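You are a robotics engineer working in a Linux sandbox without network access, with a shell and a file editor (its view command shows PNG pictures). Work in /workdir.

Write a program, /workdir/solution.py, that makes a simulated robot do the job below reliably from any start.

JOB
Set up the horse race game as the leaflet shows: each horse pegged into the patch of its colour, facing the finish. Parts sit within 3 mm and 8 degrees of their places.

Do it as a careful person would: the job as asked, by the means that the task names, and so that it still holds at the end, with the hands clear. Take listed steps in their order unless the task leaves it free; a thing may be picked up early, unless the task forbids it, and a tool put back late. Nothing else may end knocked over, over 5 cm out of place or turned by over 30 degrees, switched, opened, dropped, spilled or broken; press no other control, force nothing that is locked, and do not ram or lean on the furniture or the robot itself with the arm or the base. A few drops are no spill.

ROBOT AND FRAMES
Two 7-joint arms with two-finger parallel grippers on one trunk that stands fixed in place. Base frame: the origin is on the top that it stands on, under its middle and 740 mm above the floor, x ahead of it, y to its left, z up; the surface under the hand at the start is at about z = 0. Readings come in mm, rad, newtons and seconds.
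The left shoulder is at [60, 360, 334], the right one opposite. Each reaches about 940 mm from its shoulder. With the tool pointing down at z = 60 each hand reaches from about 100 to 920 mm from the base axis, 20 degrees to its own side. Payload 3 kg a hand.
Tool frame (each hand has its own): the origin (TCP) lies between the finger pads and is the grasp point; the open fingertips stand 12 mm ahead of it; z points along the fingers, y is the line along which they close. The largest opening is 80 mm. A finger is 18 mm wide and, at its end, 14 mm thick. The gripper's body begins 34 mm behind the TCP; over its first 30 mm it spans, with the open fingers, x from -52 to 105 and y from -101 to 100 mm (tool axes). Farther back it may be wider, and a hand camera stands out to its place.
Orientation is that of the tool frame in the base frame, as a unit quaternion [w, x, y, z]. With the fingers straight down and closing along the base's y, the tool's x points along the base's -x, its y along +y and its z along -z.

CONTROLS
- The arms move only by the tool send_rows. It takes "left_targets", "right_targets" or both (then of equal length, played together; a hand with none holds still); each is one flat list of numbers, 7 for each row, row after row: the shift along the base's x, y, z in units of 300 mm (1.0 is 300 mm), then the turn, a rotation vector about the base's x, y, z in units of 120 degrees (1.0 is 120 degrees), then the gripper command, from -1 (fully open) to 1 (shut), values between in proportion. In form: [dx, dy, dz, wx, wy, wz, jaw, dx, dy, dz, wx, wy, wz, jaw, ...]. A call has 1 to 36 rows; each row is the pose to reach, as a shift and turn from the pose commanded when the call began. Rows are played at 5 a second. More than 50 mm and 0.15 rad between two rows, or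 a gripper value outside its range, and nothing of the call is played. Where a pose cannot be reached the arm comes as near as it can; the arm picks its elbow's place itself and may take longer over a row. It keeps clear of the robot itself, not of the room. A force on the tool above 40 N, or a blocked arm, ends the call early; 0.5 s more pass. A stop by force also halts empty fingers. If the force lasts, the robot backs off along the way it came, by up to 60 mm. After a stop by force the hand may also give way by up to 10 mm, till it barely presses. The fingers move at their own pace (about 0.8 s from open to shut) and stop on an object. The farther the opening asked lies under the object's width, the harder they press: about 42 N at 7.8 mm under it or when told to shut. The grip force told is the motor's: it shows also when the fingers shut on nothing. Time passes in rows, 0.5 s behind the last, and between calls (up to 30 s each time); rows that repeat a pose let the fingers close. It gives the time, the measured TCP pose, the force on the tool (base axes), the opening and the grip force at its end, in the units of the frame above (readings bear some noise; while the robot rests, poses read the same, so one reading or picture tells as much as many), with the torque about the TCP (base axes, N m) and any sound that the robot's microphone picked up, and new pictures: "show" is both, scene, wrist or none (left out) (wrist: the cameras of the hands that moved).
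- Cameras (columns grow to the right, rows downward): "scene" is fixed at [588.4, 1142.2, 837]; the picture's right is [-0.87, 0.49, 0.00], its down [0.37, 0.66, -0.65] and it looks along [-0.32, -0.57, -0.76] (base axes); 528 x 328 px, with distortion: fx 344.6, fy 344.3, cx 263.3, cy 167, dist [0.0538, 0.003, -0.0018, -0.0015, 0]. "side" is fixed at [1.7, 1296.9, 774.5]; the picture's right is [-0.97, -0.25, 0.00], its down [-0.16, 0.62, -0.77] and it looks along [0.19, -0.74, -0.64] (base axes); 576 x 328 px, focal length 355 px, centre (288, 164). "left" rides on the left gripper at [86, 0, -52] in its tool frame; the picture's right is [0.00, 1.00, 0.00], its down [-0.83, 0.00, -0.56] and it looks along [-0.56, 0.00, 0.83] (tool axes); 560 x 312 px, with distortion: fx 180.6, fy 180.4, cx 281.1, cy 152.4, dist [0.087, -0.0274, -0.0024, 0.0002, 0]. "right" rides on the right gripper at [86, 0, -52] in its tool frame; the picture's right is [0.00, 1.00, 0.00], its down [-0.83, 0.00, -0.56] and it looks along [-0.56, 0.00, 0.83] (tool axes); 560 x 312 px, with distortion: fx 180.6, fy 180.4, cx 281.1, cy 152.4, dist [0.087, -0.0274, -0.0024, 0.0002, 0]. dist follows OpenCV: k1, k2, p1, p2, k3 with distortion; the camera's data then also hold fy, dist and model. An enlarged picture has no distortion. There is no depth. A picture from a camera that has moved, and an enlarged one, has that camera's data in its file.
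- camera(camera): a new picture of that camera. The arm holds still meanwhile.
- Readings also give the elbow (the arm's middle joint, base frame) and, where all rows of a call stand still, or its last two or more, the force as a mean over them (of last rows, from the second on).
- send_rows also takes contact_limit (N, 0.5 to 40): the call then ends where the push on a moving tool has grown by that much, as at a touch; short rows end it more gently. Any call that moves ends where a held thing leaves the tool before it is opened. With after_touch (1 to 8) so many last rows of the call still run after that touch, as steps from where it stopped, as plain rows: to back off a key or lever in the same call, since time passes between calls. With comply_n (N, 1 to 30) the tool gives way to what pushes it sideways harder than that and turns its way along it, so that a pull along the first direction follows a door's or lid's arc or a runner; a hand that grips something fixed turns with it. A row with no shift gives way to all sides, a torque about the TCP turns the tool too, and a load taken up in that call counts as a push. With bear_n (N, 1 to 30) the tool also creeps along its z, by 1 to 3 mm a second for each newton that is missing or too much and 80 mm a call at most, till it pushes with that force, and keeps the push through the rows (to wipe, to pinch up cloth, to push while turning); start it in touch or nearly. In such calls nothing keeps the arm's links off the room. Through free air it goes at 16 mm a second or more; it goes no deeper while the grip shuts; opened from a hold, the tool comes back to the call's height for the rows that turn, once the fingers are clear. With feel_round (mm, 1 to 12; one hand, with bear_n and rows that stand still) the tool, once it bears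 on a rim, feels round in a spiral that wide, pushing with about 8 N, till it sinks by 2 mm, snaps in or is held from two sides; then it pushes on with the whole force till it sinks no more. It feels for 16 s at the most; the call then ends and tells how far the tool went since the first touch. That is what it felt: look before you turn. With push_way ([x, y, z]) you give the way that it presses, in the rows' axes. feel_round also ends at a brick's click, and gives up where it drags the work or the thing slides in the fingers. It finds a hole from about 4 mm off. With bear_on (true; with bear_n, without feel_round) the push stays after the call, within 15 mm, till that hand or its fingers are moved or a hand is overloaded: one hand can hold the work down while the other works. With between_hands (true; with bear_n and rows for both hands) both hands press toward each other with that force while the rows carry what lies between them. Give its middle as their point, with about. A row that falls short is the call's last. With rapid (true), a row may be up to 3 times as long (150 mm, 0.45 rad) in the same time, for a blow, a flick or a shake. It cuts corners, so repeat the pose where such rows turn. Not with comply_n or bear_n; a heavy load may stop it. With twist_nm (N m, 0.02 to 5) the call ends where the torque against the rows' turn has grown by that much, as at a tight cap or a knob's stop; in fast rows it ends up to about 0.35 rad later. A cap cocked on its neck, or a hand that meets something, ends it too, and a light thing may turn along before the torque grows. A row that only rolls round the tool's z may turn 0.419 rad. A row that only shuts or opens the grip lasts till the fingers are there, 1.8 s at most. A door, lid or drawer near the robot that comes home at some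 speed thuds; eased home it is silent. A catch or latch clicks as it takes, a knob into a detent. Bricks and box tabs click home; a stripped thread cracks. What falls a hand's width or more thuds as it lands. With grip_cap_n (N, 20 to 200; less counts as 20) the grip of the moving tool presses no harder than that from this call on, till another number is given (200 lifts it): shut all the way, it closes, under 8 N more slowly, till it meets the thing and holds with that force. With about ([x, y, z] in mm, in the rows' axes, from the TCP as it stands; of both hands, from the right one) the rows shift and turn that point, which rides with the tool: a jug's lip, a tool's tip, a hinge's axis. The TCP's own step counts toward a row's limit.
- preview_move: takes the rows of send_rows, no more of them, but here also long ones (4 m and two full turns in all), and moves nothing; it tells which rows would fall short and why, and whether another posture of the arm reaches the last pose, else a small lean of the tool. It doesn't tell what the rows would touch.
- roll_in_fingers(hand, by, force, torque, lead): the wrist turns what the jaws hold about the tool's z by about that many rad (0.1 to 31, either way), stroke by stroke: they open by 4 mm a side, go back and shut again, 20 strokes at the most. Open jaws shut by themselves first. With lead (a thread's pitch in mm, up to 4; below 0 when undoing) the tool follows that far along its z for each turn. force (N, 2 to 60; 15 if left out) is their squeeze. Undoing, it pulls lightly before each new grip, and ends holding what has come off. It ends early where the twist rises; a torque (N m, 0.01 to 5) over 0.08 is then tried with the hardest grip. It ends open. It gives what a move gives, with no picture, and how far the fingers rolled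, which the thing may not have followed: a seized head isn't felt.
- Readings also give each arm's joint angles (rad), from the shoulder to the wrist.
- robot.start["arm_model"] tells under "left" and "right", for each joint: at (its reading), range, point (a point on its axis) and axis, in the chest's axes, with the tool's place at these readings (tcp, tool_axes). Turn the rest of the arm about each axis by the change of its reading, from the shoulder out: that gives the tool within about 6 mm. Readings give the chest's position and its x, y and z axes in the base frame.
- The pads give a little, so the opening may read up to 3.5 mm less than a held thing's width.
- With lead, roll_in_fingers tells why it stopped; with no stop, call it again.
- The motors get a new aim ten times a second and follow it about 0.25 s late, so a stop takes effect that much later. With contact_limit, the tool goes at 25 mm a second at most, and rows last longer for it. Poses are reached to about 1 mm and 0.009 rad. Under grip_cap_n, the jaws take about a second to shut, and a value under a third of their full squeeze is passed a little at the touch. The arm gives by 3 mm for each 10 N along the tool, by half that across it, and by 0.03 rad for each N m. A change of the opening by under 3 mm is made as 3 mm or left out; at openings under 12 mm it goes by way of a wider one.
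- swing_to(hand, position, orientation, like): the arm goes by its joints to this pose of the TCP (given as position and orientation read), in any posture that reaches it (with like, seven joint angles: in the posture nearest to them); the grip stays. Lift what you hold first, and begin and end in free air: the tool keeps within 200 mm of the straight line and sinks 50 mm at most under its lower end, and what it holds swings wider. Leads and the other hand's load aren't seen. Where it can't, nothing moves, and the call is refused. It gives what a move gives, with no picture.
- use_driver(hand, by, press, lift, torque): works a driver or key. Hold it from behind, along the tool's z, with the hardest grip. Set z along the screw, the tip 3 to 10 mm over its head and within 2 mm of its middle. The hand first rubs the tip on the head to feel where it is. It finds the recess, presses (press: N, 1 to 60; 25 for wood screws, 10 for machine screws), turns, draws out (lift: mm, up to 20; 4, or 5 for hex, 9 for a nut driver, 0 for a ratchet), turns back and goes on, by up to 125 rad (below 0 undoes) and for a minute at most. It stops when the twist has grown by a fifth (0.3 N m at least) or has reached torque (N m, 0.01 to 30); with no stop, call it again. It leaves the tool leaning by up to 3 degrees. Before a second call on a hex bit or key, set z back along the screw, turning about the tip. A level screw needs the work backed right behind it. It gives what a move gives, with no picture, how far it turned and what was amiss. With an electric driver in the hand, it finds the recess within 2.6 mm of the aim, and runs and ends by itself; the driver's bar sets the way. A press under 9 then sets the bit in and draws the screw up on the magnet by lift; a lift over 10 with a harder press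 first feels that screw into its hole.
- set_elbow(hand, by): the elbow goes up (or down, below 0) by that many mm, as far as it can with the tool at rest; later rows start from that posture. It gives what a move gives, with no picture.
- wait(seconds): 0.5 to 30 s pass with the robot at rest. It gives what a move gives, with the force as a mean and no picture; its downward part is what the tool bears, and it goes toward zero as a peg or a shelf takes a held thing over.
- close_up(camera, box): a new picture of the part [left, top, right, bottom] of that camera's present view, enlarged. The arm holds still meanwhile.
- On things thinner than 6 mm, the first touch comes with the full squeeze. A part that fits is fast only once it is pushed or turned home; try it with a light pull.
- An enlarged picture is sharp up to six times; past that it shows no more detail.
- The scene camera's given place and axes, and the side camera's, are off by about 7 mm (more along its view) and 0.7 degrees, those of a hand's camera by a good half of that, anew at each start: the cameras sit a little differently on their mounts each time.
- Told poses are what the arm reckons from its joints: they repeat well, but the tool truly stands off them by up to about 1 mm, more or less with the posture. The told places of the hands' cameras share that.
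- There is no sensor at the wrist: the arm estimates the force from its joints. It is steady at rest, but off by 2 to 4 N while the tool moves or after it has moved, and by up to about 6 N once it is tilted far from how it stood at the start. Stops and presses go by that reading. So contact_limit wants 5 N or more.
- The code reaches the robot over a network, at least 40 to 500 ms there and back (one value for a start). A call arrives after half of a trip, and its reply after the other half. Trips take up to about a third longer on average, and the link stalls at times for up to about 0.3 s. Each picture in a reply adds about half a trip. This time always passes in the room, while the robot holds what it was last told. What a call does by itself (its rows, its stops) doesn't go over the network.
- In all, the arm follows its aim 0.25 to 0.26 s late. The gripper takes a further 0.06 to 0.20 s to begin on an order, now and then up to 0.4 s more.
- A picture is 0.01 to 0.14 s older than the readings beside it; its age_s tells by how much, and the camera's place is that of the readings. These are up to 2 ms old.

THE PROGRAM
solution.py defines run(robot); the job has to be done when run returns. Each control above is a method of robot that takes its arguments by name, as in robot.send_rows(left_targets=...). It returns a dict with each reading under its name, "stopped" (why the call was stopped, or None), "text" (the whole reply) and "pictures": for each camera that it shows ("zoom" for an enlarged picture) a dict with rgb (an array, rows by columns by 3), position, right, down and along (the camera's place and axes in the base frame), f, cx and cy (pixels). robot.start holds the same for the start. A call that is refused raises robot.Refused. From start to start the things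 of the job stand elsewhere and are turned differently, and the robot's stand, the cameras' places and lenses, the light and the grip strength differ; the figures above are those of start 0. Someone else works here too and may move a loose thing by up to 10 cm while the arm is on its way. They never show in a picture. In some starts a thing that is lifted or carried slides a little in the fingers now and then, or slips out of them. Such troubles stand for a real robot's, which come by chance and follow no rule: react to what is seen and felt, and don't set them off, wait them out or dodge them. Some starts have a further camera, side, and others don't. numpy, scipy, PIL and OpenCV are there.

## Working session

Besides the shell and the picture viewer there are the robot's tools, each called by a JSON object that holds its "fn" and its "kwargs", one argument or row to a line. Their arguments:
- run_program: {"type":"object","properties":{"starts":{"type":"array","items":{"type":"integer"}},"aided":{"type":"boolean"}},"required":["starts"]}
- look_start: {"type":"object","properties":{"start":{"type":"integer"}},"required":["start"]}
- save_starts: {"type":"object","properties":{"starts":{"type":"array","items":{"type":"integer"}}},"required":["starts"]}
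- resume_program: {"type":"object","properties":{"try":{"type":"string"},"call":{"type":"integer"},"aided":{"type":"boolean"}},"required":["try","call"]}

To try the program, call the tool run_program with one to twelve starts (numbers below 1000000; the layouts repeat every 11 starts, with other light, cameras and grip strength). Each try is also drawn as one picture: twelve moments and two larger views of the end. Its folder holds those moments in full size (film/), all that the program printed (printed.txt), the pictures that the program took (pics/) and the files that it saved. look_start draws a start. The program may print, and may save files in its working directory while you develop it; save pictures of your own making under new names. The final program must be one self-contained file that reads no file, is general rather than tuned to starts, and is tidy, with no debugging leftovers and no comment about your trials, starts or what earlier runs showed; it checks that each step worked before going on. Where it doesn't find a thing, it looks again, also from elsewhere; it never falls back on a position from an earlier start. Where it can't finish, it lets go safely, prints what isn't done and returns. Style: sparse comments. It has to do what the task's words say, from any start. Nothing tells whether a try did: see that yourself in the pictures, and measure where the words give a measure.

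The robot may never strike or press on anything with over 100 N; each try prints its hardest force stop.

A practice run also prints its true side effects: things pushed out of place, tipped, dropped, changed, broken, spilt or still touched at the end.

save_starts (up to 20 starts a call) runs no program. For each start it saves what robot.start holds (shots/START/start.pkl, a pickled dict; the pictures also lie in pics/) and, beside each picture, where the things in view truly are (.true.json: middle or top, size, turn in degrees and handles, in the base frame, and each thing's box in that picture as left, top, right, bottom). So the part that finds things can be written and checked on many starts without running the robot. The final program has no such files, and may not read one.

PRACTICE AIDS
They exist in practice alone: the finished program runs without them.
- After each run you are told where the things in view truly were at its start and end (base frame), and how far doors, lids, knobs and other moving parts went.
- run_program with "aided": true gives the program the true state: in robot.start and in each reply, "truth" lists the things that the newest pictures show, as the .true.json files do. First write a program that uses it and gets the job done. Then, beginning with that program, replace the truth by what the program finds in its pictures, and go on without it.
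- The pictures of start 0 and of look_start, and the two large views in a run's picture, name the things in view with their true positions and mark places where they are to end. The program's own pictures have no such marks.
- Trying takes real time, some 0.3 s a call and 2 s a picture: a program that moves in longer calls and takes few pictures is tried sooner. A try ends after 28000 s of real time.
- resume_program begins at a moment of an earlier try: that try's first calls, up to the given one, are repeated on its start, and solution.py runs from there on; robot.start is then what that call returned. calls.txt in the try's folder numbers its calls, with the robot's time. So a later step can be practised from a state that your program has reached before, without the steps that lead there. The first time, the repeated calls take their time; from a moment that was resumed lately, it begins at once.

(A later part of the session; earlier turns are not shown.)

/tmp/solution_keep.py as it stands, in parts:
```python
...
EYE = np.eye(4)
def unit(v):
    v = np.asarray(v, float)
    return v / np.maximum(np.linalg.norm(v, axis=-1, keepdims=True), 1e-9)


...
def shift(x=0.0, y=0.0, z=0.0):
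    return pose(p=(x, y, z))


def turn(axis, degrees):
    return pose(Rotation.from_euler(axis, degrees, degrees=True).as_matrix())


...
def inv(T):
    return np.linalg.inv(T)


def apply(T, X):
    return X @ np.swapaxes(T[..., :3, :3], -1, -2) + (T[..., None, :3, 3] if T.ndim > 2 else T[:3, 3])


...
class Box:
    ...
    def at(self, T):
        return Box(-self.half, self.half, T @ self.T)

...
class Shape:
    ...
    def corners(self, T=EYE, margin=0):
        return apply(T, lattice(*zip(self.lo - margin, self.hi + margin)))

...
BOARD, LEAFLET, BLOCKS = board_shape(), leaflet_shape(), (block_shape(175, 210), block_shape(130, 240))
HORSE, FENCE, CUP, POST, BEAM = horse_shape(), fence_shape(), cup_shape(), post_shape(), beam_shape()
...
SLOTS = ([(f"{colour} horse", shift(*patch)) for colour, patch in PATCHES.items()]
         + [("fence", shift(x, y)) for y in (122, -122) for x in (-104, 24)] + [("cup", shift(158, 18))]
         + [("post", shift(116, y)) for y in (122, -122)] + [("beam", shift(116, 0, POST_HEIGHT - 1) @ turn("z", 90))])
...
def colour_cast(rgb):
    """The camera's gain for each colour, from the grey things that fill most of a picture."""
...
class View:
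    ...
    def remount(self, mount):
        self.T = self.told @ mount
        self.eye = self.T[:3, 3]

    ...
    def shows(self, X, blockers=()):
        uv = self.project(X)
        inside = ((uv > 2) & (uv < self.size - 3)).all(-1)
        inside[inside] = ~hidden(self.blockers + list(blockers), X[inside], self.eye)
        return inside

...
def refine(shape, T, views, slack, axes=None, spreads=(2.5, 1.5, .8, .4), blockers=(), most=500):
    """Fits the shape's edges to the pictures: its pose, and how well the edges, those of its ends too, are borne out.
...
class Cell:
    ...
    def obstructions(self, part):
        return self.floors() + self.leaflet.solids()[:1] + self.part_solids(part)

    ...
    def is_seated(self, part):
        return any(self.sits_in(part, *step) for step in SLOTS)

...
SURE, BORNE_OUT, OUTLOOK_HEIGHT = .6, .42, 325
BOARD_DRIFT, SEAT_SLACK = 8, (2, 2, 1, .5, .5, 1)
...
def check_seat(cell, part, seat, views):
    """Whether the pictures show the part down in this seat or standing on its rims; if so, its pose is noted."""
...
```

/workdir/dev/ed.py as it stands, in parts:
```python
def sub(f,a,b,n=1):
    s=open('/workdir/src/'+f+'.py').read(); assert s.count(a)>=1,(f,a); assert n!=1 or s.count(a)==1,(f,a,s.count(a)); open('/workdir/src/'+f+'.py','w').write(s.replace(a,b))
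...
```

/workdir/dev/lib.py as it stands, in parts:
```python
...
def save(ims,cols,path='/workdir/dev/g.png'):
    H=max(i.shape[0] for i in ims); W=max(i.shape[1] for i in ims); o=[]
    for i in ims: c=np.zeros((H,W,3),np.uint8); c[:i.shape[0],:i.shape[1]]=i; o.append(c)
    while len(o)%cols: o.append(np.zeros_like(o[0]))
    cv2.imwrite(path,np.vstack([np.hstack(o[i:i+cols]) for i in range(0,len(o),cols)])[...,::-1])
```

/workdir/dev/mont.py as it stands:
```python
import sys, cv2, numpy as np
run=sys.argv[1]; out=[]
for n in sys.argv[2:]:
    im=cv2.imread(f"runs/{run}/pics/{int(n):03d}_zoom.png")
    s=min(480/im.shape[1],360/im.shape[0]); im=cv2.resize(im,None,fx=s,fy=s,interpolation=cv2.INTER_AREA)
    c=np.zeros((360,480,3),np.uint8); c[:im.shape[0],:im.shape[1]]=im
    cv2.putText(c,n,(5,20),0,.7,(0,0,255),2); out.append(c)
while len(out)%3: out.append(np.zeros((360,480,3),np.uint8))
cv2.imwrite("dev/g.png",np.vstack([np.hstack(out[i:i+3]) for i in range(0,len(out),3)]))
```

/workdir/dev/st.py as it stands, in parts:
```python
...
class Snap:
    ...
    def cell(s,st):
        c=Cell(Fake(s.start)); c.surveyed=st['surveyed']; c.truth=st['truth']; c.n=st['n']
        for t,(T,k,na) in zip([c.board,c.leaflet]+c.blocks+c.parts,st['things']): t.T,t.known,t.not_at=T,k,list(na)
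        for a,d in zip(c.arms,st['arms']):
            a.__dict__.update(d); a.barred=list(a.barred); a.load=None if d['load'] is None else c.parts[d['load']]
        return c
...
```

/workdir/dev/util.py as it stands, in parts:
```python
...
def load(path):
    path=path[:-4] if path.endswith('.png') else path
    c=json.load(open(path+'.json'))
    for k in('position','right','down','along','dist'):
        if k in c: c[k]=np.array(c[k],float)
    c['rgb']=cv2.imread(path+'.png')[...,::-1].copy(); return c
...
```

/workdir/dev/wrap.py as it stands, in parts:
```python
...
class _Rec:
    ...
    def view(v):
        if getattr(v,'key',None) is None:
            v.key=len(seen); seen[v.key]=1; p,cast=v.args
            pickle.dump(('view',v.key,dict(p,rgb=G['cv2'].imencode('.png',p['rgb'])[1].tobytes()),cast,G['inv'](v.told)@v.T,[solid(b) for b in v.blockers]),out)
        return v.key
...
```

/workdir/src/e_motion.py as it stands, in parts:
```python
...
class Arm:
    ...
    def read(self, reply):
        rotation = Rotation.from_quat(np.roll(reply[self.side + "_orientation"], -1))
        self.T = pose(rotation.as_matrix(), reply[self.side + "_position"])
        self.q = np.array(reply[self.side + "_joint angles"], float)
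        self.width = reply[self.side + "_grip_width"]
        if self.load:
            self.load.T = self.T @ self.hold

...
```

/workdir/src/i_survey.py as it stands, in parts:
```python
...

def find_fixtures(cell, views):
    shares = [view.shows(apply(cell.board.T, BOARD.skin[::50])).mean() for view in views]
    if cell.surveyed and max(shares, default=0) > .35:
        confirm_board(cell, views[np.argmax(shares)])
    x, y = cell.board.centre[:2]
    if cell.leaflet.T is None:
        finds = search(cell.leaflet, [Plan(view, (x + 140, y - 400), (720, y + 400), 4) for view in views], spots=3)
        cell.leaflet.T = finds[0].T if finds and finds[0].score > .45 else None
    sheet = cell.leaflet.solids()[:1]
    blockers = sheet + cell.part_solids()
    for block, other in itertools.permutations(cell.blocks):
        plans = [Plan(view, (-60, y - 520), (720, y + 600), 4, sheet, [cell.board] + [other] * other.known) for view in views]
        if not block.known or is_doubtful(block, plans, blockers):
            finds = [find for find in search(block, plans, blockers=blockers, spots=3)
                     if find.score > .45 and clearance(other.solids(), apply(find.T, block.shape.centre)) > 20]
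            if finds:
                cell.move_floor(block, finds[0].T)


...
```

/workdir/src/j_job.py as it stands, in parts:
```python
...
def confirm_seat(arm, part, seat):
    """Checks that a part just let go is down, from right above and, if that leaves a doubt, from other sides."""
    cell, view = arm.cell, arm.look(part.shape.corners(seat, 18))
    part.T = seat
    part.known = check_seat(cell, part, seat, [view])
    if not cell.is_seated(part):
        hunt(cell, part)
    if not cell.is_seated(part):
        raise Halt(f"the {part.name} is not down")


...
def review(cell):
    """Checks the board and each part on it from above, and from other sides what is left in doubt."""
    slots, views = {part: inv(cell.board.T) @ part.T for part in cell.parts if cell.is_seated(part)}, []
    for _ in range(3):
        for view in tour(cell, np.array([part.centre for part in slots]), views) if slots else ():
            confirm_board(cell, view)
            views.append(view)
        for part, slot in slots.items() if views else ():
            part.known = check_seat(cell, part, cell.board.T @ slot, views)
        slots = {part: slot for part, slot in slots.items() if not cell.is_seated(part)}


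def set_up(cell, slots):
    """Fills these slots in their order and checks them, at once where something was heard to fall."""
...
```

View /workdir/dev/g.png

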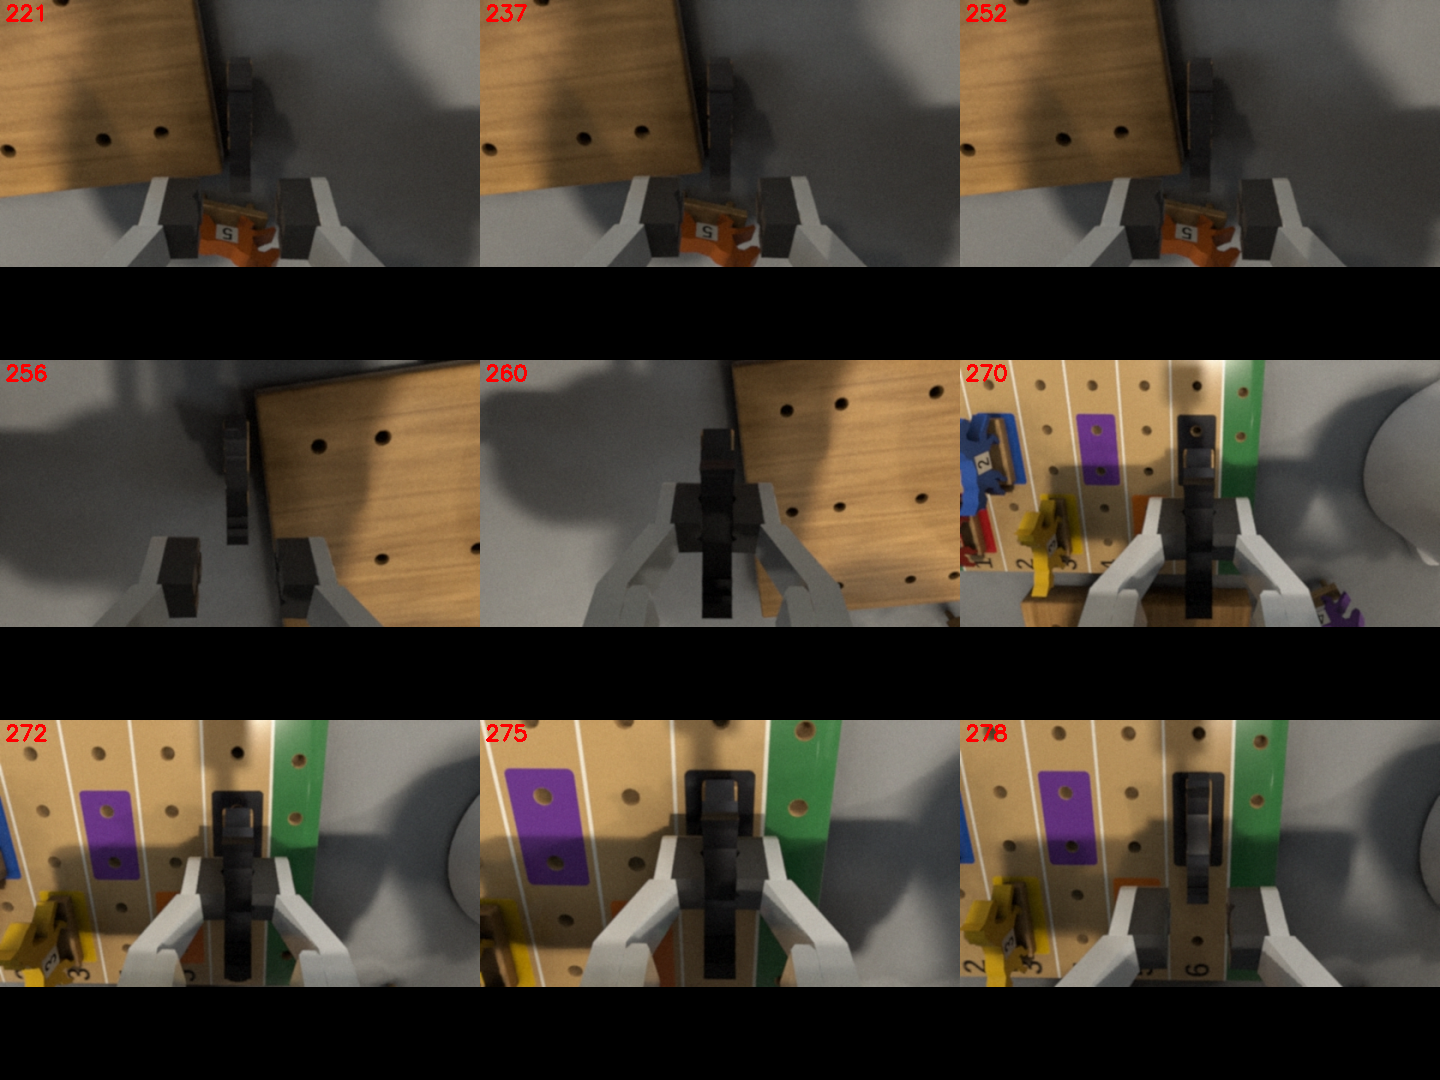

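```bash
cd /workdir; python3 dev/mont.py 064_start1651 223 229 239 244 246 337 338 339 340 342 343 344 345 621 622 623 624 616; cat src/f_cell.py; grep -n "def look" -A32 src/e_motion.py; cat dev/st.py
```

```text
# ---------------------------------------------------------------- the table and what is on it

NEXT_GAME = 425


class Thing:
    def __init__(self, name, shape, colour):
        self.name, self.shape, self.colour = name, shape, colour
        self.T, self.known, self.is_sure = None, False, True
        self.rivals, self.not_at, self.doubts, self.shoves = [], [], 0, 0
        self.colours = np.where(shape.colours == "own", colour, shape.colours)
        self.shades = sorted(set(self.colours) - {""})
        self.palette = np.where(self.colours == "", -1, np.searchsorted(self.shades, self.colours))

    @property
    def centre(self):
        return apply(self.T, self.shape.centre)

    def solids(self):
        return [] if self.T is None else [box.at(self.T) for box in self.shape.boxes]


class Cell:
    def __init__(self, robot):
        self.robot = robot
        self.arms = [Arm(self, side) for side in ("left", "right")]
        self.board, self.leaflet = Thing("board", BOARD, "wood"), Thing("leaflet", LEAFLET, "wood")
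        self.blocks = [Thing("block", shape, "wood") for shape in BLOCKS]
        self.parts = ([Thing(f"{colour} horse", HORSE, colour) for colour in PATCHES]
                      + [Thing("fence", FENCE, "white") for _ in range(4)] + [Thing("cup", CUP, "gold")]
                      + [Thing("post", POST, "red") for _ in range(2)] + [Thing("beam", BEAM, "red")])
        self.surveyed = self.heard_fall = False

    def call(self, control, **arguments):
        try:
            reply = getattr(self.robot, control)(**arguments)
        except self.robot.Refused as refusal:
            raise Refusal(f"{control} was refused") from refusal
        self.heard_fall |= "thud" in reply["text"]
        if "left_position" in reply:
            for arm in self.arms:
                arm.read(reply)
        return reply

    def bounds(self):
        """Room that the arms keep out of: the walls, the next game, and where nothing has been looked at."""
        wall = self.board.T[1, 3] + 1020 if self.board.known else max(510, self.robot.start["left_position"][1] + 140)
        out = [Box((715, -2000, 0), (900, 2000, 1200)), Box((-500, wall, 0), (900, 2000, 1200)),
               Box((-1200, -2000, -500), (-220, 2000, 170))]
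        if self.board.T is None:
            return out + [Box((-100, -2000, 0), (800, 2000, 280))]
        x, y = self.board.T[:2, 3]
        out += [Box((440, -2000, 0), (900, y - 620, 285)), Box((160, -2000, 0), (900, y - 620, 130)),
                Box((160, -2000, 0), (900, y - 470, 35))]
        if self.leaflet.T is None:
            out.append(Box((x + 140, y - 300, 0), (900, y + 300, 275)))
        return out if self.surveyed else out + [Box((-100, -2000, 0), (900, 2000, 115))]

    def low_air(self):
        """Layers that a swing leaves as soon as it can: over the whole table, and a thicker one over the next game."""
        layers = [Box((-100, -2000, -500), (900, 2000, 40))]
        return layers if self.board.T is None else layers + [Box((-100, -2000, -500), (900, self.board.T[1, 3] - NEXT_GAME, 150))]

    def floors(self):
        return [solid for thing in [self.board] + self.blocks for solid in thing.solids()]

    def fixtures(self):
        return self.bounds() + self.leaflet.solids()

    def part_solids(self, but=None):
        return [solid for part in self.parts if part is not but for solid in part.solids()]

    def solids(self, but=None):
        return [TABLE] + self.floors() + self.fixtures() + self.part_solids(but)

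    def obstructions(self, part):
        return self.floors() + self.leaflet.solids()[:1] + self.part_solids(part)

    def holder(self, part):
        return next((arm for arm in self.arms if arm.load is part), None)

    def sits_in(self, part, name, slot):
        return part.name == name and part.known and not self.holder(part) and part.shape.offset(part.T, self.board.T @ slot) < 3

    def is_seated(self, part):
        return any(self.sits_in(part, *step) for step in SLOTS)

    def loose(self):
        return [part for part in self.parts if part.known and not self.holder(part) and not self.is_seated(part)]

    def is_filled(self, name, slot):
        return any(self.sits_in(part, name, slot) for part in self.parts)

    def unfilled(self):
        return [(name, slot) for name, slot in SLOTS if not self.is_filled(name, slot)]

    def stands_on(self, part, floor):
        return part.T is not None and not self.holder(part) and floor.solids()[0].distance(part.centre * [1, 1, 0]) < 2

    def move_floor(self, floor, T):
        """Sets the pose of the board or a block, and takes along what stands on it."""
        if floor.T is not None:
            T = max(T @ floor.shape.symmetries, key=lambda option: option[:3, 0] @ floor.T[:3, 0])
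            for part in self.parts:
                if self.stands_on(part, floor):
                    part.T = T @ inv(floor.T) @ part.T
        floor.T, floor.known = T, True

    def photograph(self, camera, lo, hi, zoom=None):
        """The part lo to hi of a camera's view, in one enlargement or, at a given zoom, pieced together from several."""
        full = np.array(self.robot.start["pictures"][camera]["rgb"].shape[1::-1], float)
        lo, hi = np.clip(lo, 0, full - 20), np.clip(hi, 20, full)
        size = full / max(zoom or 1, min(6, (full / (hi - lo)).min()))
        counts = np.ceil((hi - lo - size - 1) / (size - 8)).clip(0).astype(int) + 1
        starts = [np.linspace(a, b - s, n) if n > 1 else [np.clip((a + b - s) / 2, 0, f - s)]
                  for a, b, s, n, f in zip(lo, hi, size, counts, full)]
        tiles = [self.call("close_up", camera=camera, box=[*corner.tolist(), *(corner + size).tolist()])["pictures"]["zoom"]
                 for corner in lattice(*starts)]
        if len(tiles) == 1:
            return tiles[0]
        f = tiles[0]["f"]
        corners = np.array([(np.array([[0, 0], full - 1]) - [t["cx"], t["cy"]]) * f / t["f"] for t in tiles])
        grid = corners.reshape(*counts, 2, 2)
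        origin = np.array([grid[0, :, 0, 0].max(), grid[:, 0, 0, 1].max()])
        extent = np.array([grid[-1, :, 1, 0].min(), grid[:, -1, 1, 1].min()]) - origin
        canvas = np.zeros((int(extent[1]), int(extent[0]), 4), np.float32)
        for tile, corner in zip(tiles, corners[:, 0] - origin):
            layer = np.dstack([tile["rgb"], np.ones(tile["rgb"].shape[:2])]).astype(np.float32)
            layer = cv2.warpAffine(layer, np.c_[np.eye(2) * f / tile["f"], corner], canvas.shape[1::-1])
            shared, filled = (layer[..., 3] > .999) & (canvas[..., 3] > .999), layer[..., 3] > .999
            if shared.sum() > 200:
                layer[..., :3] *= np.median((canvas[shared, :3] + 1) / (layer[shared, :3] + 1), 0)
            canvas[filled] = layer[filled]
        canvas = canvas[..., :3].clip(0, 255).astype(np.uint8)
        return dict(tiles[0], rgb=canvas, cx=-origin[0], cy=-origin[1])
311:    def look(self, points, zoom=None):
312-        """A picture of the hand's camera that takes in these points."""
313-        d = apply(inv(self.T @ CAMERA @ self.mount), points)
314-        ray = d[:, :2] / np.maximum(d[:, 2:], 1)
315-        ray *= 1 + .06 * dot(ray, ray).clip(0, 1.5)[:, None]
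316-        uv = ray * self.lens["f"] + [self.lens["cx"], self.lens["cy"]]
317-        view = View(self.cell.photograph(self.side, uv.min(0) - 4, uv.max(0) + 4, zoom), self.cast, self.mount)
318-        hand = [box.at(view.tool) for box in PALM[:3] + fingers(self.width)]
319-        view.blockers = hand + self.links()[:WRIST] + self.other.body() + STAND
320-        return view
exec(open('/workdir/dev/rec.py').read())
np.set_printoptions(precision=1,suppress=True,linewidth=220)
exec(open('/workdir/dev/wrap.py').read().split('_K=')[0].replace('# DEV',''))
class Snap:
    def __init__(s,run):
        s.dir=glob.glob(f'/workdir/runs/{run}')[0]; s.start=pickle.load(open(s.dir+'/rec.pkl','rb')); f=open(s.dir+'/snap.pkl','rb'); s.pics={}; s.steps=[]
        try:
            while True:
                e=pickle.load(f)
                if e[0]=='view': s.pics[e[1]]=e[2:]
                else: s.steps.append(e)
        except (EOFError,pickle.UnpicklingError): pass
    def cell(s,st):
        c=Cell(Fake(s.start)); c.surveyed=st['surveyed']; c.truth=st['truth']; c.n=st['n']
        for t,(T,k,na) in zip([c.board,c.leaflet]+c.blocks+c.parts,st['things']): t.T,t.known,t.not_at=T,k,list(na)
        for a,d in zip(c.arms,st['arms']):
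            a.__dict__.update(d); a.barred=list(a.barred); a.load=None if d['load'] is None else c.parts[d['load']]
        return c
    def view(s,key):
        p,cast,mount,bl=s.pics[key]; p=dict(p,rgb=cv2.imdecode(np.frombuffer(p['rgb'],np.uint8),1))
        v=View(p,cast,mount,[Box(-b[2],b[2],b[1]) if b[0]=='box' else Ball(b[1],b[2]) for b in bl]); v.raw=p['rgb']; return v
    def at(s,kind,n,i=0):
        e=[e for e in s.steps if e[0]==kind and e[1]['n']>=n][i]; c=s.cell(e[1])
        return (c,e[2],e[3]) if kind=='advance' else (c,[s.view(k) for k in e[2]])
```

View /workdir/dev/g.png

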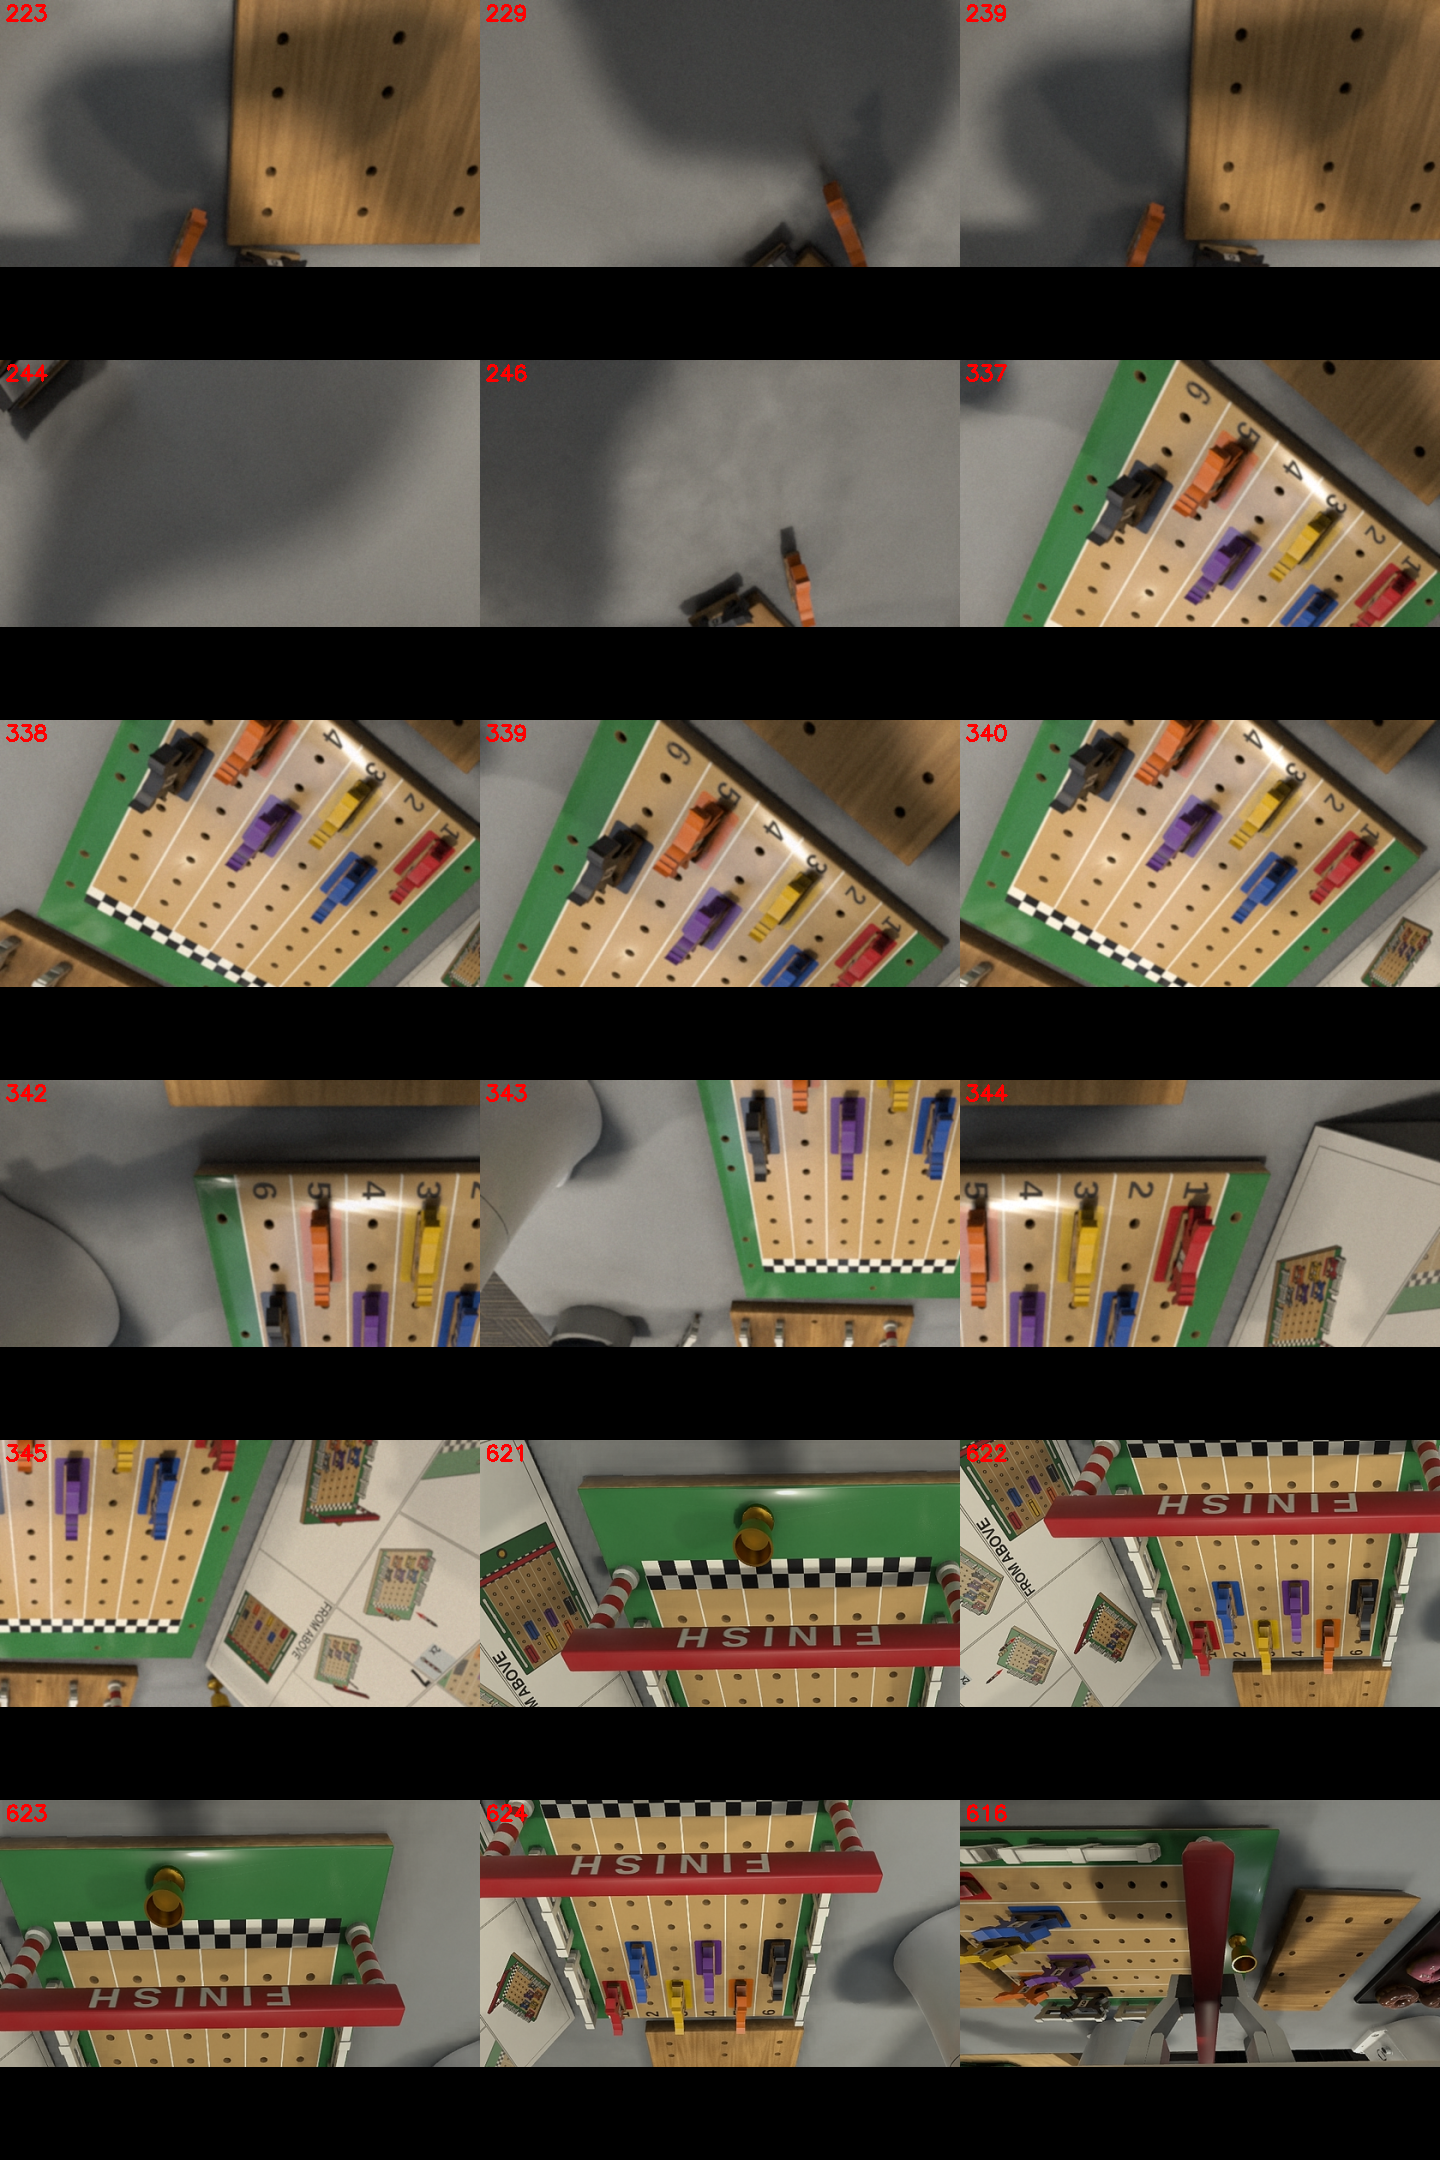

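{"fn": "save_starts", "kwargs": {
  "starts": [1650,1652,1653,1654,1655,1656,1657,1658,1659,1660]
}}

```text
shots/1650: start.pkl, pics/000_scene.true.json, pics/000_right.true.json, pics/000_left.true.json, pics/000_side.true.json
shots/1652: start.pkl, pics/000_scene.true.json, pics/000_right.true.json, pics/000_left.true.json, pics/000_side.true.json
shots/1653: start.pkl, pics/000_scene.true.json, pics/000_right.true.json, pics/000_left.true.json, pics/000_side.true.json
shots/1654: start.pkl, pics/000_scene.true.json, pics/000_right.true.json, pics/000_left.true.json, pics/000_side.true.json
shots/1655: start.pkl, pics/000_scene.true.json, pics/000_right.true.json, pics/000_left.true.json, pics/000_side.true.json
shots/1656: start.pkl, pics/000_scene.true.json, pics/000_right.true.json, pics/000_left.true.json, pics/000_side.true.json
shots/1657: start.pkl, pics/000_scene.true.json, pics/000_right.true.json, pics/000_left.true.json, pics/000_side.true.json
shots/1658: start.pkl, pics/000_scene.true.json, pics/000_right.true.json, pics/000_left.true.json, pics/000_side.true.json
shots/1659: start.pkl, pics/000_scene.true.json, pics/000_right.true.json, pics/000_left.true.json, pics/000_side.true.json
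shots/1660: start.pkl, pics/000_scene.true.json, pics/000_right.true.json, pics/000_left.true.json, pics/000_side.true.json
```

```bash
cd /workdir; cat dev/rec.py | head -60; cat dev/mk.sh; cat dev/mkresume.py; sed -n 1,60p dev/wrap.py | cut -c1-220
```

```text
import sys,glob,json,time,pickle,os
ORDER='a_geometry b_shapes b2_models c_kinematics d_vision d2_matching g_finding e_motion f_cell h_planning i_survey j_job'.split()
LIBS=ORDER
exec(open('/workdir/dev/lib.py').read())
def records(run):
    f=open(glob.glob(f'/workdir/runs/{run}*/rec.pkl')[0],'rb'); o=[]
    try:
        while True: o.append(pickle.load(f))
    except (EOFError,pickle.UnpicklingError): pass
    return o
def decode(r):
    return dict(r,pictures={c:dict(p,rgb=cv2.imdecode(np.frombuffer(p['rgb'],np.uint8),1)) for c,p in r['pictures'].items()})
class Fake:
    Refused=Exception
    def __init__(s,start): s.start=start
#!/bin/sh
cd /workdir; cat src/a_geometry.py src/b_shapes.py src/b2_models.py src/c_kinematics.py src/d_vision.py src/d2_matching.py src/g_finding.py src/e_motion.py src/f_cell.py src/h_planning.py src/i_survey.py src/j_job.py "$@" > solution.py
# usage: mkresume.py RUN N  -> solution.py that restores the cell as it was at the first advance after log call N and fills that slot
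exec(open('/workdir/dev/st.py').read())
import base64,subprocess
S=Snap(sys.argv[1]); e=[e for e in S.steps if e[0]=='advance' and e[1]['n']>=int(sys.argv[2])][0]; st=e[1]
for d in st['arms']: d['barred']=[]
start={k:v for k,v in S.start.items() if k not in('pictures','truth')}
casts={s:colour_cast(S.start['pictures'][s]['rgb']) for s in('left','right')}
blob=base64.b64encode(pickle.dumps((st,start,casts,e[2],e[3]))).decode()
open('/tmp/res.py','w').write(f'''
import base64
_st,_start,_casts,_name,_slot=pickle.loads(base64.b64decode("{blob}"))
def _run(R):
    pics={{c:R.robot.camera(camera=c)['pictures'][c] for c in('scene','left','right')}}
    R.start={{**_start,**R.robot.wait(seconds=.5),'pictures':pics}}
    c=Cell(R); c.surveyed=True
    for t,(T,k,na) in zip([c.board,c.leaflet]+c.blocks+c.parts,_st['things']): t.T,t.known,t.not_at=T,k,list(na)
    for a,d in zip(c.arms,_st['arms']): a.mount,a.rest,a.reluctance,a.cast=d['mount'],d['rest'],d['reluctance'],_casts[a.side]
    fill(c,_name,_slot)
    print(_name,c.is_filled(_name,_slot))
''')
subprocess.run('sh dev/mk.sh dev/wrap.py /tmp/res.py',shell=True,cwd='/workdir'); print(st['n'],e[2])


# DEV
import pickle,time,sys,io,traceback
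np.set_printoptions(precision=1,suppress=True,linewidth=220)
def _show(way):
    if not way[1]: return 'NO WAY'
    o=f'{way[0]:.1f}'
    for st in way[1]:
        if isinstance(st,Station):
            if st.T is None: continue
            o+=f' [{st.arm.side[0]} c{st.cost:.1f} tilt{angle(st.T[:3,2],-Z_AXIS):.0f} roll{np.degrees(np.arcsin(st.T[2,1])):.0f} at{inv(st.hold.T)[:3,3].round()} w{st.hold.width:.0f}+{st.opening-st.hold.width:.0f}{"" if
        else: o+=f' <meet {st.giver.chain.frames(st.giving)[0,6,:3,3].round()} w{st.hold.width:.0f}>'
    return o
_K=np.array([1,1,1,57.3,57.3,57.3])
class _Rec:
    def __init__(s,robot,log):
        s.robot,s.start,s.Refused,s.log,s.n,s.t=robot,robot.start,robot.Refused,log,0,0
        s.out=open('rec.pkl','wb'); pickle.dump(robot.start,s.out); s.truth=[]
    def __getattr__(s,name):
        def f(**k):
            s.n+=1
            if s.n>1800: s.log('CALL CAP'); raise SystemExit('call cap')
            try: r=getattr(s.robot,name)(**k)
            except s.Refused as e:
                pickle.dump((name,k,str(e)),s.out); s.log('  REFUSED',name,k.get('hand'),np.array(k.get('position',0)),str(e)[:160]); raise
            q=dict(r); q['pictures']={c:dict(p,rgb=cv2.imencode('.png',p['rgb'])[1].tobytes()) for c,p in r.get('pictures',{}).items()}
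            pickle.dump((name,k,q),s.out); s.out.flush(); s.t=r.get('t',s.t); s.truth=r.get('truth') or s.truth
            if name=='send_rows' and r['stopped']:
                sd='left' if 'left_targets' in k else 'right'
                s.log('   rows',sd[0],len(k[sd+'_targets'])//7,np.array(r[sd+'_position']),'F',np.array(r[sd+'_force']),'w',r[sd+'_grip_width'],str(r['stopped']).split('):')[-1][:50])
            if name=='swing_to' and r['stopped']: s.log('   SWING STOPPED',r['text'][:300])
            for line in r.get('text','').split('\n'):
                if 'sound' in line.lower() or 'heard' in line.lower(): s.log('   SOUND',line[:200])
            return r
        return f
def _snapper(G,R,path):
    """dumps cell states at each advance and stock-taking"""
    import pickle
    out=open(path,'wb'); V=G['View']; init=V.__init__; seen={}
    def init2(s,picture,cast=1,mount=G['EYE'],blockers=()):
        init(s,picture,cast,mount,blockers); s.args=(picture,cast)
    V.__init__=init2
    def solid(b): return ('box',b.T,b.half) if hasattr(b,'half') else ('ball',b.centre,b.extent)
    def state(c):
        things=[c.board,c.leaflet]+c.blocks+c.parts
        return dict(n=R.n,surveyed=c.surveyed,truth=R.truth,things=[(t.T,t.known,t.not_at) for t in things],
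                    arms=[dict({k:getattr(a,k) for k in('T','q','width','mount','hold','grasp','opening','reluctance','barred','rest')},load=c.parts.index(a.load) if a.load else None) for a in c.arms])
    def view(v):
        if getattr(v,'key',None) is None:
            v.key=len(seen); seen[v.key]=1; p,cast=v.args
            pickle.dump(('view',v.key,dict(p,rgb=G['cv2'].imencode('.png',p['rgb'])[1].tobytes()),cast,G['inv'](v.told)@v.T,[solid(b) for b in v.blockers]),out)
        return v.key
    adv,stock=G['advance'],G['take_stock']
    def advance(c,name,slot,*a):
        pickle.dump(('advance',state(c),name,slot),out); out.flush(); return adv(c,name,slot,*a)
    def take_stock(c,views,*a,**k):
        pickle.dump(('stock',state(c),[view(v) for v in views]),out); out.flush(); return stock(c,views,*a,**k)
    G['advance'],G['take_stock']=advance,take_stock
_run=run
```

```bash
cd /workdir; cat > dev/dirs.py <<'EOF'
exec(open('/workdir/dev/rec.py').read())
from PIL import Image
rows=[]
for start in sys.argv[2:]:
    d=f'/workdir/runs/064_start{start}/pics'
    b=json.load(open(f'/workdir/shots/{start}/pics/000_scene.true.json'))['things'][0]
    assert 'board' in b['name']
    board=shift(b['centre'][0],b['centre'][1],22)@turn('z',b['yaw'])
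    cast=colour_cast(np.array(Image.open(d+'/000_left.png').convert('RGB')))
    files=sorted(glob.glob(d+'/*_zoom.png')); files=files[int(len(files)*.5):]
    for f in files:
        p=json.load(open(f[:-3]+'json')); p['rgb']=np.array(Image.open(f).convert('RGB'))
        v=View(p,cast)
        if v.eye[2]<200: continue
        seats=[board@s for _,s in SLOTS[:6]]
        if not any(v.shows(HORSE.corners(s)).all() for s in seats): continue
        T,sup=refine(BOARD,board,[v],[30]*6,spreads=(6,4,2.5,1.5,.8,.4,.4),most=600)
        if sup<.4: continue
        v.remount(inv(v.told)@board@inv(T)@v.T)
        solids=[[box.at(board@s) for box in (HORSE if i<6 else FENCE).boxes] for i,(_,s) in enumerate(SLOTS[:10])]
        for i,s in enumerate(seats):
            if not v.shows(HORSE.corners(s)).all(): continue
            bl=[x for j,o in enumerate(solids[:6]) if j!=i for x in o]
            ray=apply(inv(s),v.eye)-HORSE.centre
            a,r=(refine(HORSE,s@g,[v],SEAT_SLACK,s,blockers=bl)[1] for g in (EYE,turn('z',180)))
            if start=='1651' and i==3: a,r=r,a
            rows.append((int(start),int(os.path.basename(f)[:3]),i,abs(unit(ray)[1]),v.f/np.linalg.norm(ray),a,r,sup))
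np.save(sys.argv[1],np.array(rows))
EOF
export OMP_NUM_THREADS=1 OPENBLAS_NUM_THREADS=1
time (python3 dev/dirs.py /tmp/d1.npy 1650 1651 1652 1653 1654 1655 & python3 dev/dirs.py /tmp/d2.npy 1656 1657 1658 1659 1660; wait)
python3 - <<'EOF'
import numpy as np
np.set_printoptions(precision=2,suppress=True,linewidth=200)
R=np.vstack([np.load('/tmp/d1.npy'),np.load('/tmp/d2.npy')]); R=R[R[:,5:7].max(1)>.42]; print(len(R))
for lo,hi in((0,.1),(.1,.2),(.2,.3),(.3,.4),(.4,.55),(.55,1)):
  for name,m in(('black',R[:,2]==3),('other',R[:,2]!=3)):
    k=m&(R[:,3]>=lo)&(R[:,3]<hi); d=R[k,5]-R[k,6]
    if k.any(): print(lo,hi,name,k.sum(),np.percentile(d,[0,5,25,50,95]),'fwd',np.percentile(R[k,5],[5,50]))
print(R[(R[:,0]==1651)&(R[:,2]==3)])
EOF
```

```text
641
0 0.1 black 3 [0.   0.01 0.03 0.05 0.06] fwd [0.54 0.54]
0 0.1 other 71 [-0.03 -0.03  0.02  0.04  0.13] fwd [0.53 0.64]
0.1 0.2 black 22 [0.01 0.06 0.09 0.11 0.18] fwd [0.51 0.65]
0.1 0.2 other 59 [-0.05  0.01  0.06  0.09  0.14] fwd [0.52 0.64]
0.2 0.3 black 23 [0.05 0.1  0.13 0.14 0.2 ] fwd [0.54 0.62]
0.2 0.3 other 66 [0.01 0.05 0.1  0.13 0.26] fwd [0.49 0.65]
0.3 0.4 black 20 [0.11 0.11 0.12 0.16 0.29] fwd [0.53 0.7 ]
0.3 0.4 other 111 [0.01 0.06 0.1  0.18 0.3 ] fwd [0.52 0.68]
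0.4 0.55 black 17 [0.18 0.19 0.22 0.25 0.3 ] fwd [0.65 0.7 ]
0.4 0.55 other 137 [0.05 0.1  0.13 0.19 0.29] fwd [0.57 0.67]
0.55 1 black 41 [0.04 0.05 0.08 0.14 0.25] fwd [0.49 0.63]
0.55 1 other 71 [0.09 0.1  0.17 0.2  0.27] fwd [0.57 0.66]
[[1651.    332.      3.      0.39    2.02    0.64    0.44    0.43]
 [1651.    337.      3.      0.28    1.19    0.6     0.46    0.5 ]
 [1651.    338.      3.      0.28    1.17    0.61    0.47    0.51]
 [1651.    339.      3.      0.28    1.18    0.6     0.46    0.51]
 [1651.    340.      3.      0.28    1.17    0.62    0.46    0.5 ]
 [1651.    343.      3.      0.15    1.38    0.51    0.42    0.52]
 [1651.    482.      3.      0.17    1.53    0.52    0.43    0.45]
 [1651.    612.      3.      0.66    0.5     0.68    0.53    0.53]
 [1651.    619.      3.      0.65    0.53    0.67    0.51    0.55]
 [1651.    622.      3.      0.12    1.1     0.73    0.61    0.64]
 [1651.    624.      3.      0.12    1.1     0.72    0.61    0.65]]
real	0m37.250s
user	0m50.243s
sys	0m1.162s
```

```bash
cd /workdir; cat > /tmp/e1.py <<'EOF'
exec(open('/workdir/dev/ed.py').read())
sub('f_cell','''        self.T, self.known, self.is_sure = None, False, True
''','''        self.T, self.known, self.is_sure, self.may_face_back = None, False, True, shape is HORSE
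''')
sub('i_survey','''def find_fixtures(cell, views):''','''def check_heading(cell, horse, seat, views):
    """Notes whether a horse in its seat faces the wrong way, which shows only from the side."""
    about, blockers, skin = seat @ turn("z", 180), cell.obstructions(horse), apply(seat, HORSE.skin[::20])
    views = [view for view in views if abs(unit(view.eye - horse.centre) @ seat[:3, 1]) > .2
             and view.shows(skin, blockers).mean() > .6]
    support, against = (refine(HORSE, T, views, SEAT_SLACK, seat, blockers=blockers)[1] for T in (horse.T, about))
    horse.may_face_back = support < against + .04
    if against > max(BORNE_OUT, support + .05):
        horse.T = about


def find_fixtures(cell, views):''')
sub('j_job','''    part.T = seat
    part.known = check_seat(cell, part, seat, [view])
''','''    part.T, part.may_face_back = seat, part.shape is HORSE
    part.known = check_seat(cell, part, seat, [view])
''')
sub('j_job','''            part.known = check_seat(cell, part, cell.board.T @ slot, views)
        slots = {part: slot for part, slot in slots.items() if not cell.is_seated(part)}
''','''            part.known = check_seat(cell, part, cell.board.T @ slot, views)
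            if part.known and part.may_face_back:
                check_heading(cell, part, cell.board.T @ slot, views)
        slots = {part: slot for part, slot in slots.items() if part.may_face_back or not cell.is_seated(part)}
''')
EOF
cat dev/ed.py; python3 /tmp/e1.py; diff -r src src_bak20; sed -n 60,140p dev/wrap.py | cut -c1-260
```

```text
def sub(f,a,b,n=1):
    s=open('/workdir/src/'+f+'.py').read(); assert s.count(a)>=1,(f,a); assert n!=1 or s.count(a)==1,(f,a,s.count(a)); open('/workdir/src/'+f+'.py','w').write(s.replace(a,b))
def between(f,a,b,new):
    s=open('/workdir/src/'+f+'.py').read(); i=s.index(a); j=s.index(b,i) if b else len(s); open('/workdir/src/'+f+'.py','w').write(s[:i]+new+s[j:])
diff -r src/f_cell.py src_bak20/f_cell.py
11c11
<         self.T, self.known, self.is_sure, self.may_face_back = None, False, True, shape is HORSE
---
>         self.T, self.known, self.is_sure = None, False, True
diff -r src/i_survey.py src_bak20/i_survey.py
148,158d147
< def check_heading(cell, horse, seat, views):
<     """Notes whether a horse in its seat faces the wrong way, which shows only from the side."""
<     about, blockers, skin = seat @ turn("z", 180), cell.obstructions(horse), apply(seat, HORSE.skin[::20])
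<     views = [view for view in views if abs(unit(view.eye - horse.centre) @ seat[:3, 1]) > .2
<              and view.shows(skin, blockers).mean() > .6]
<     support, against = (refine(HORSE, T, views, SEAT_SLACK, seat, blockers=blockers)[1] for T in (horse.T, about))
<     horse.may_face_back = support < against + .04
<     if against > max(BORNE_OUT, support + .05):
<         horse.T = about
< 
< 
diff -r src/j_job.py src_bak20/j_job.py
182c182
<     part.T, part.may_face_back = seat, part.shape is HORSE
---
>     part.T = seat
369,371c369
<             if part.known and part.may_face_back:
<                 check_heading(cell, part, cell.board.T @ slot, views)
<         slots = {part: slot for part, slot in slots.items() if part.may_face_back or not cell.is_seated(part)}
---
>         slots = {part: slot for part, slot in slots.items() if not cell.is_seated(part)}
_run=run
def run(robot):
    G=globals(); file=open('log.txt','w'); t0=time.process_time()
    def log(*a): print(f'{R.n:4d} {R.t:6.1f} {time.process_time()-t0:4.0f}',*a,file=file,flush=True)
    R=_Rec(robot,log); depth=[]; sup=[]; held=[]; G['LOG']=log; _snapper(G,R,'snap.pkl')
    def tr(name,centre):
        ts=[t for t in R.truth if name in t['name']]
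        if not ts: return ''
        t=min(ts,key=lambda t:np.linalg.norm(centre-t['centre'])); return f"| true {np.array(t['centre'])-centre} yaw {t['yaw']} tilt {t.get('tilt')}"
    def hook(name,before=None,after=None):
        f=G[name]
        def g(*a,**k):
            if before: before(*a,**k)
            depth.append(name)
            try: r=f(*a,**k)
            except Halt as e:
                if len(depth)<4 and name!='advance': log('HALT in',name,e)
                raise
            except Exception:
                log('BUG in',name,traceback.format_exc()); raise
            finally: depth.pop()
            if after: after(r,*a,**k)
            return r
        G[name]=g
    names={HORSE:'horse',FENCE:'fence',CUP:'cup',POST:'post',BEAM:'beam',BOARD:'board'}
    def refined(r,shape,T,views,*a,**k):
        sup.append(r[1])
        if depth and depth[-1] in('inspect','aim','hand_over','review'):
            v=views[0]; ax=v.tool if depth[-1]=='gauge' else EYE; C=apply(r[0],shape.centre)
            d=np.r_[(C-apply(T,shape.centre))@ax[:3,:3],untwist(r[0]@inv(T))[3:]@ax[:3,:3]*57.3]
            log('    fit',depth[-1],names[shape],f'{r[1]:.2f}',d,f'yaw {heading(r[0][:3,0]):.1f} tilt {angle(r[0][:3,2],Z_AXIS):.1f}',tr(names[shape],C))
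    hook('refine',None,refined)
    hook('glimpse_board',None,lambda r,c:log('glimpse',round(r.score,2),r.T is not None and (r.T[:2,3],round(heading(r.T[:3,0])))))
    hook('find_board',None,lambda r,c:log('board',c.board.T[:3,3],round(heading(c.board.T[:3,0]),1)))
    hook('align_camera',None,lambda r,a,*_:log('align',a.side,r,untwist(a.mount)*_K,a.cell.board.T[:3,3],round(heading(a.cell.board.T[:3,0]),1)))
    hook('tour',None,lambda r,*a,**k:log('tour',[v.eye for v in r]))
    hook('search',None,lambda r,th,*a,**k:log('   search',th.name,[(round(float(f.score),2),*apply(f.T,th.shape.centre).round().astype(int).tolist()) for f in r[:5]]))
    hook('tumbled_finds',None,lambda r,th,*a,**k:log('   tumbled',th.name,[(round(float(f.score),2),*apply(f.T,th.shape.centre).round().astype(int).tolist(),round(angle(f.T[:3,2],Z_AXIS))) for f in ranked(r)[:4]]))
    hook('is_doubtful',None,lambda r,th,*a:r and log('   doubtful',th.name))
    hook('take_stock',None,lambda r,c,v,*a:log('stock; missing',[p.name for p in c.parts+c.blocks if not p.known],c.leaflet.T is not None))
    hook('hunt',lambda c,p,*a:log('HUNT',p.name),lambda r,c,p,*a:log(' found',p.name,p.centre,f'tilt {angle(p.T[:3,2],Z_AXIS):.0f}',len(p.rivals),tr(p.name,p.centre)))
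    hook('plan',None,lambda r,c,p,g:log(' plan',p.name,p.centre,_show(r)))
    hook('fill',lambda c,n,s:log('=== ',n,s[:3,3]))
    for n in('pick','hand_over','place'): hook(n,(lambda n:lambda *a:log(' ',n))(n))
    for n in('inspect','aim'): hook(n)
    hook('close_on',None,lambda r,a,h:log('   closed',r,a.width,h.width))
    hook('insert',None,lambda r,a,t,*_:log('   INSERT',r,round(height_over(a,t),1),(a.T-t)[:3,3]))
    def gauged(r,a,v,**k):
        d=a.hold@inv(a.grasp); C=a.load.centre
        log('    gauge',' '.join(f'{s:.2f}' for s in sup[:8]),f'n{len(sup)} {max(sup):.2f}','SLID' if a.grasp is not held[0] else '',(a.hold-held[0])[:3,3],(untwist(a.hold@inv(held[0]))*_K)[3:],f'tilt {angle(a.load.T[:3,2],Z_AXIS):.1f}',tr(names[a.load.shape],
    def gauging(a,v,**k): sup.clear(); held[:]=[a.grasp]
    hook('gauge',gauging,gauged)
    hook('check_seat',lambda *a:sup.clear(),lambda r,c,p,seat,v:log('    seat',p.name,r,p.T is seat,' '.join(f'{s:.2f}' for s in sup),tr(names[p.shape],apply(seat,p.shape.centre))))
    hook('right_way_up',None,lambda r,sh,T,v,b:r is not T and depth[-1:]!=['search'] and log('    FLIP',names[sh],depth[-1:],apply(T,sh.centre),r[:3,2]))
    hook('advance'); hook('get_ready'); hook('hindrance',None,lambda r,*a:log('  hindrance',[p.name for p in r]))
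    hook('review',lambda c:log('REVIEW')); hook('set_aside',lambda *a:log('SET ASIDE'))
    hook('make_room',lambda c,p,g:log('MAKE ROOM',p.name,p.centre))
    hook('shove',lambda c,p,s:log('SHOVE',p.name,p.centre,s.arm.side,f'tilt {angle(s.T[:3,2],-Z_AXIS):.0f}',s.T[:3,3],s.closing[:3,3]),lambda r,c,p,s:log('  shoved to',p.centre,tr(p.name,p.centre)))
    _run(R); log('end')
```

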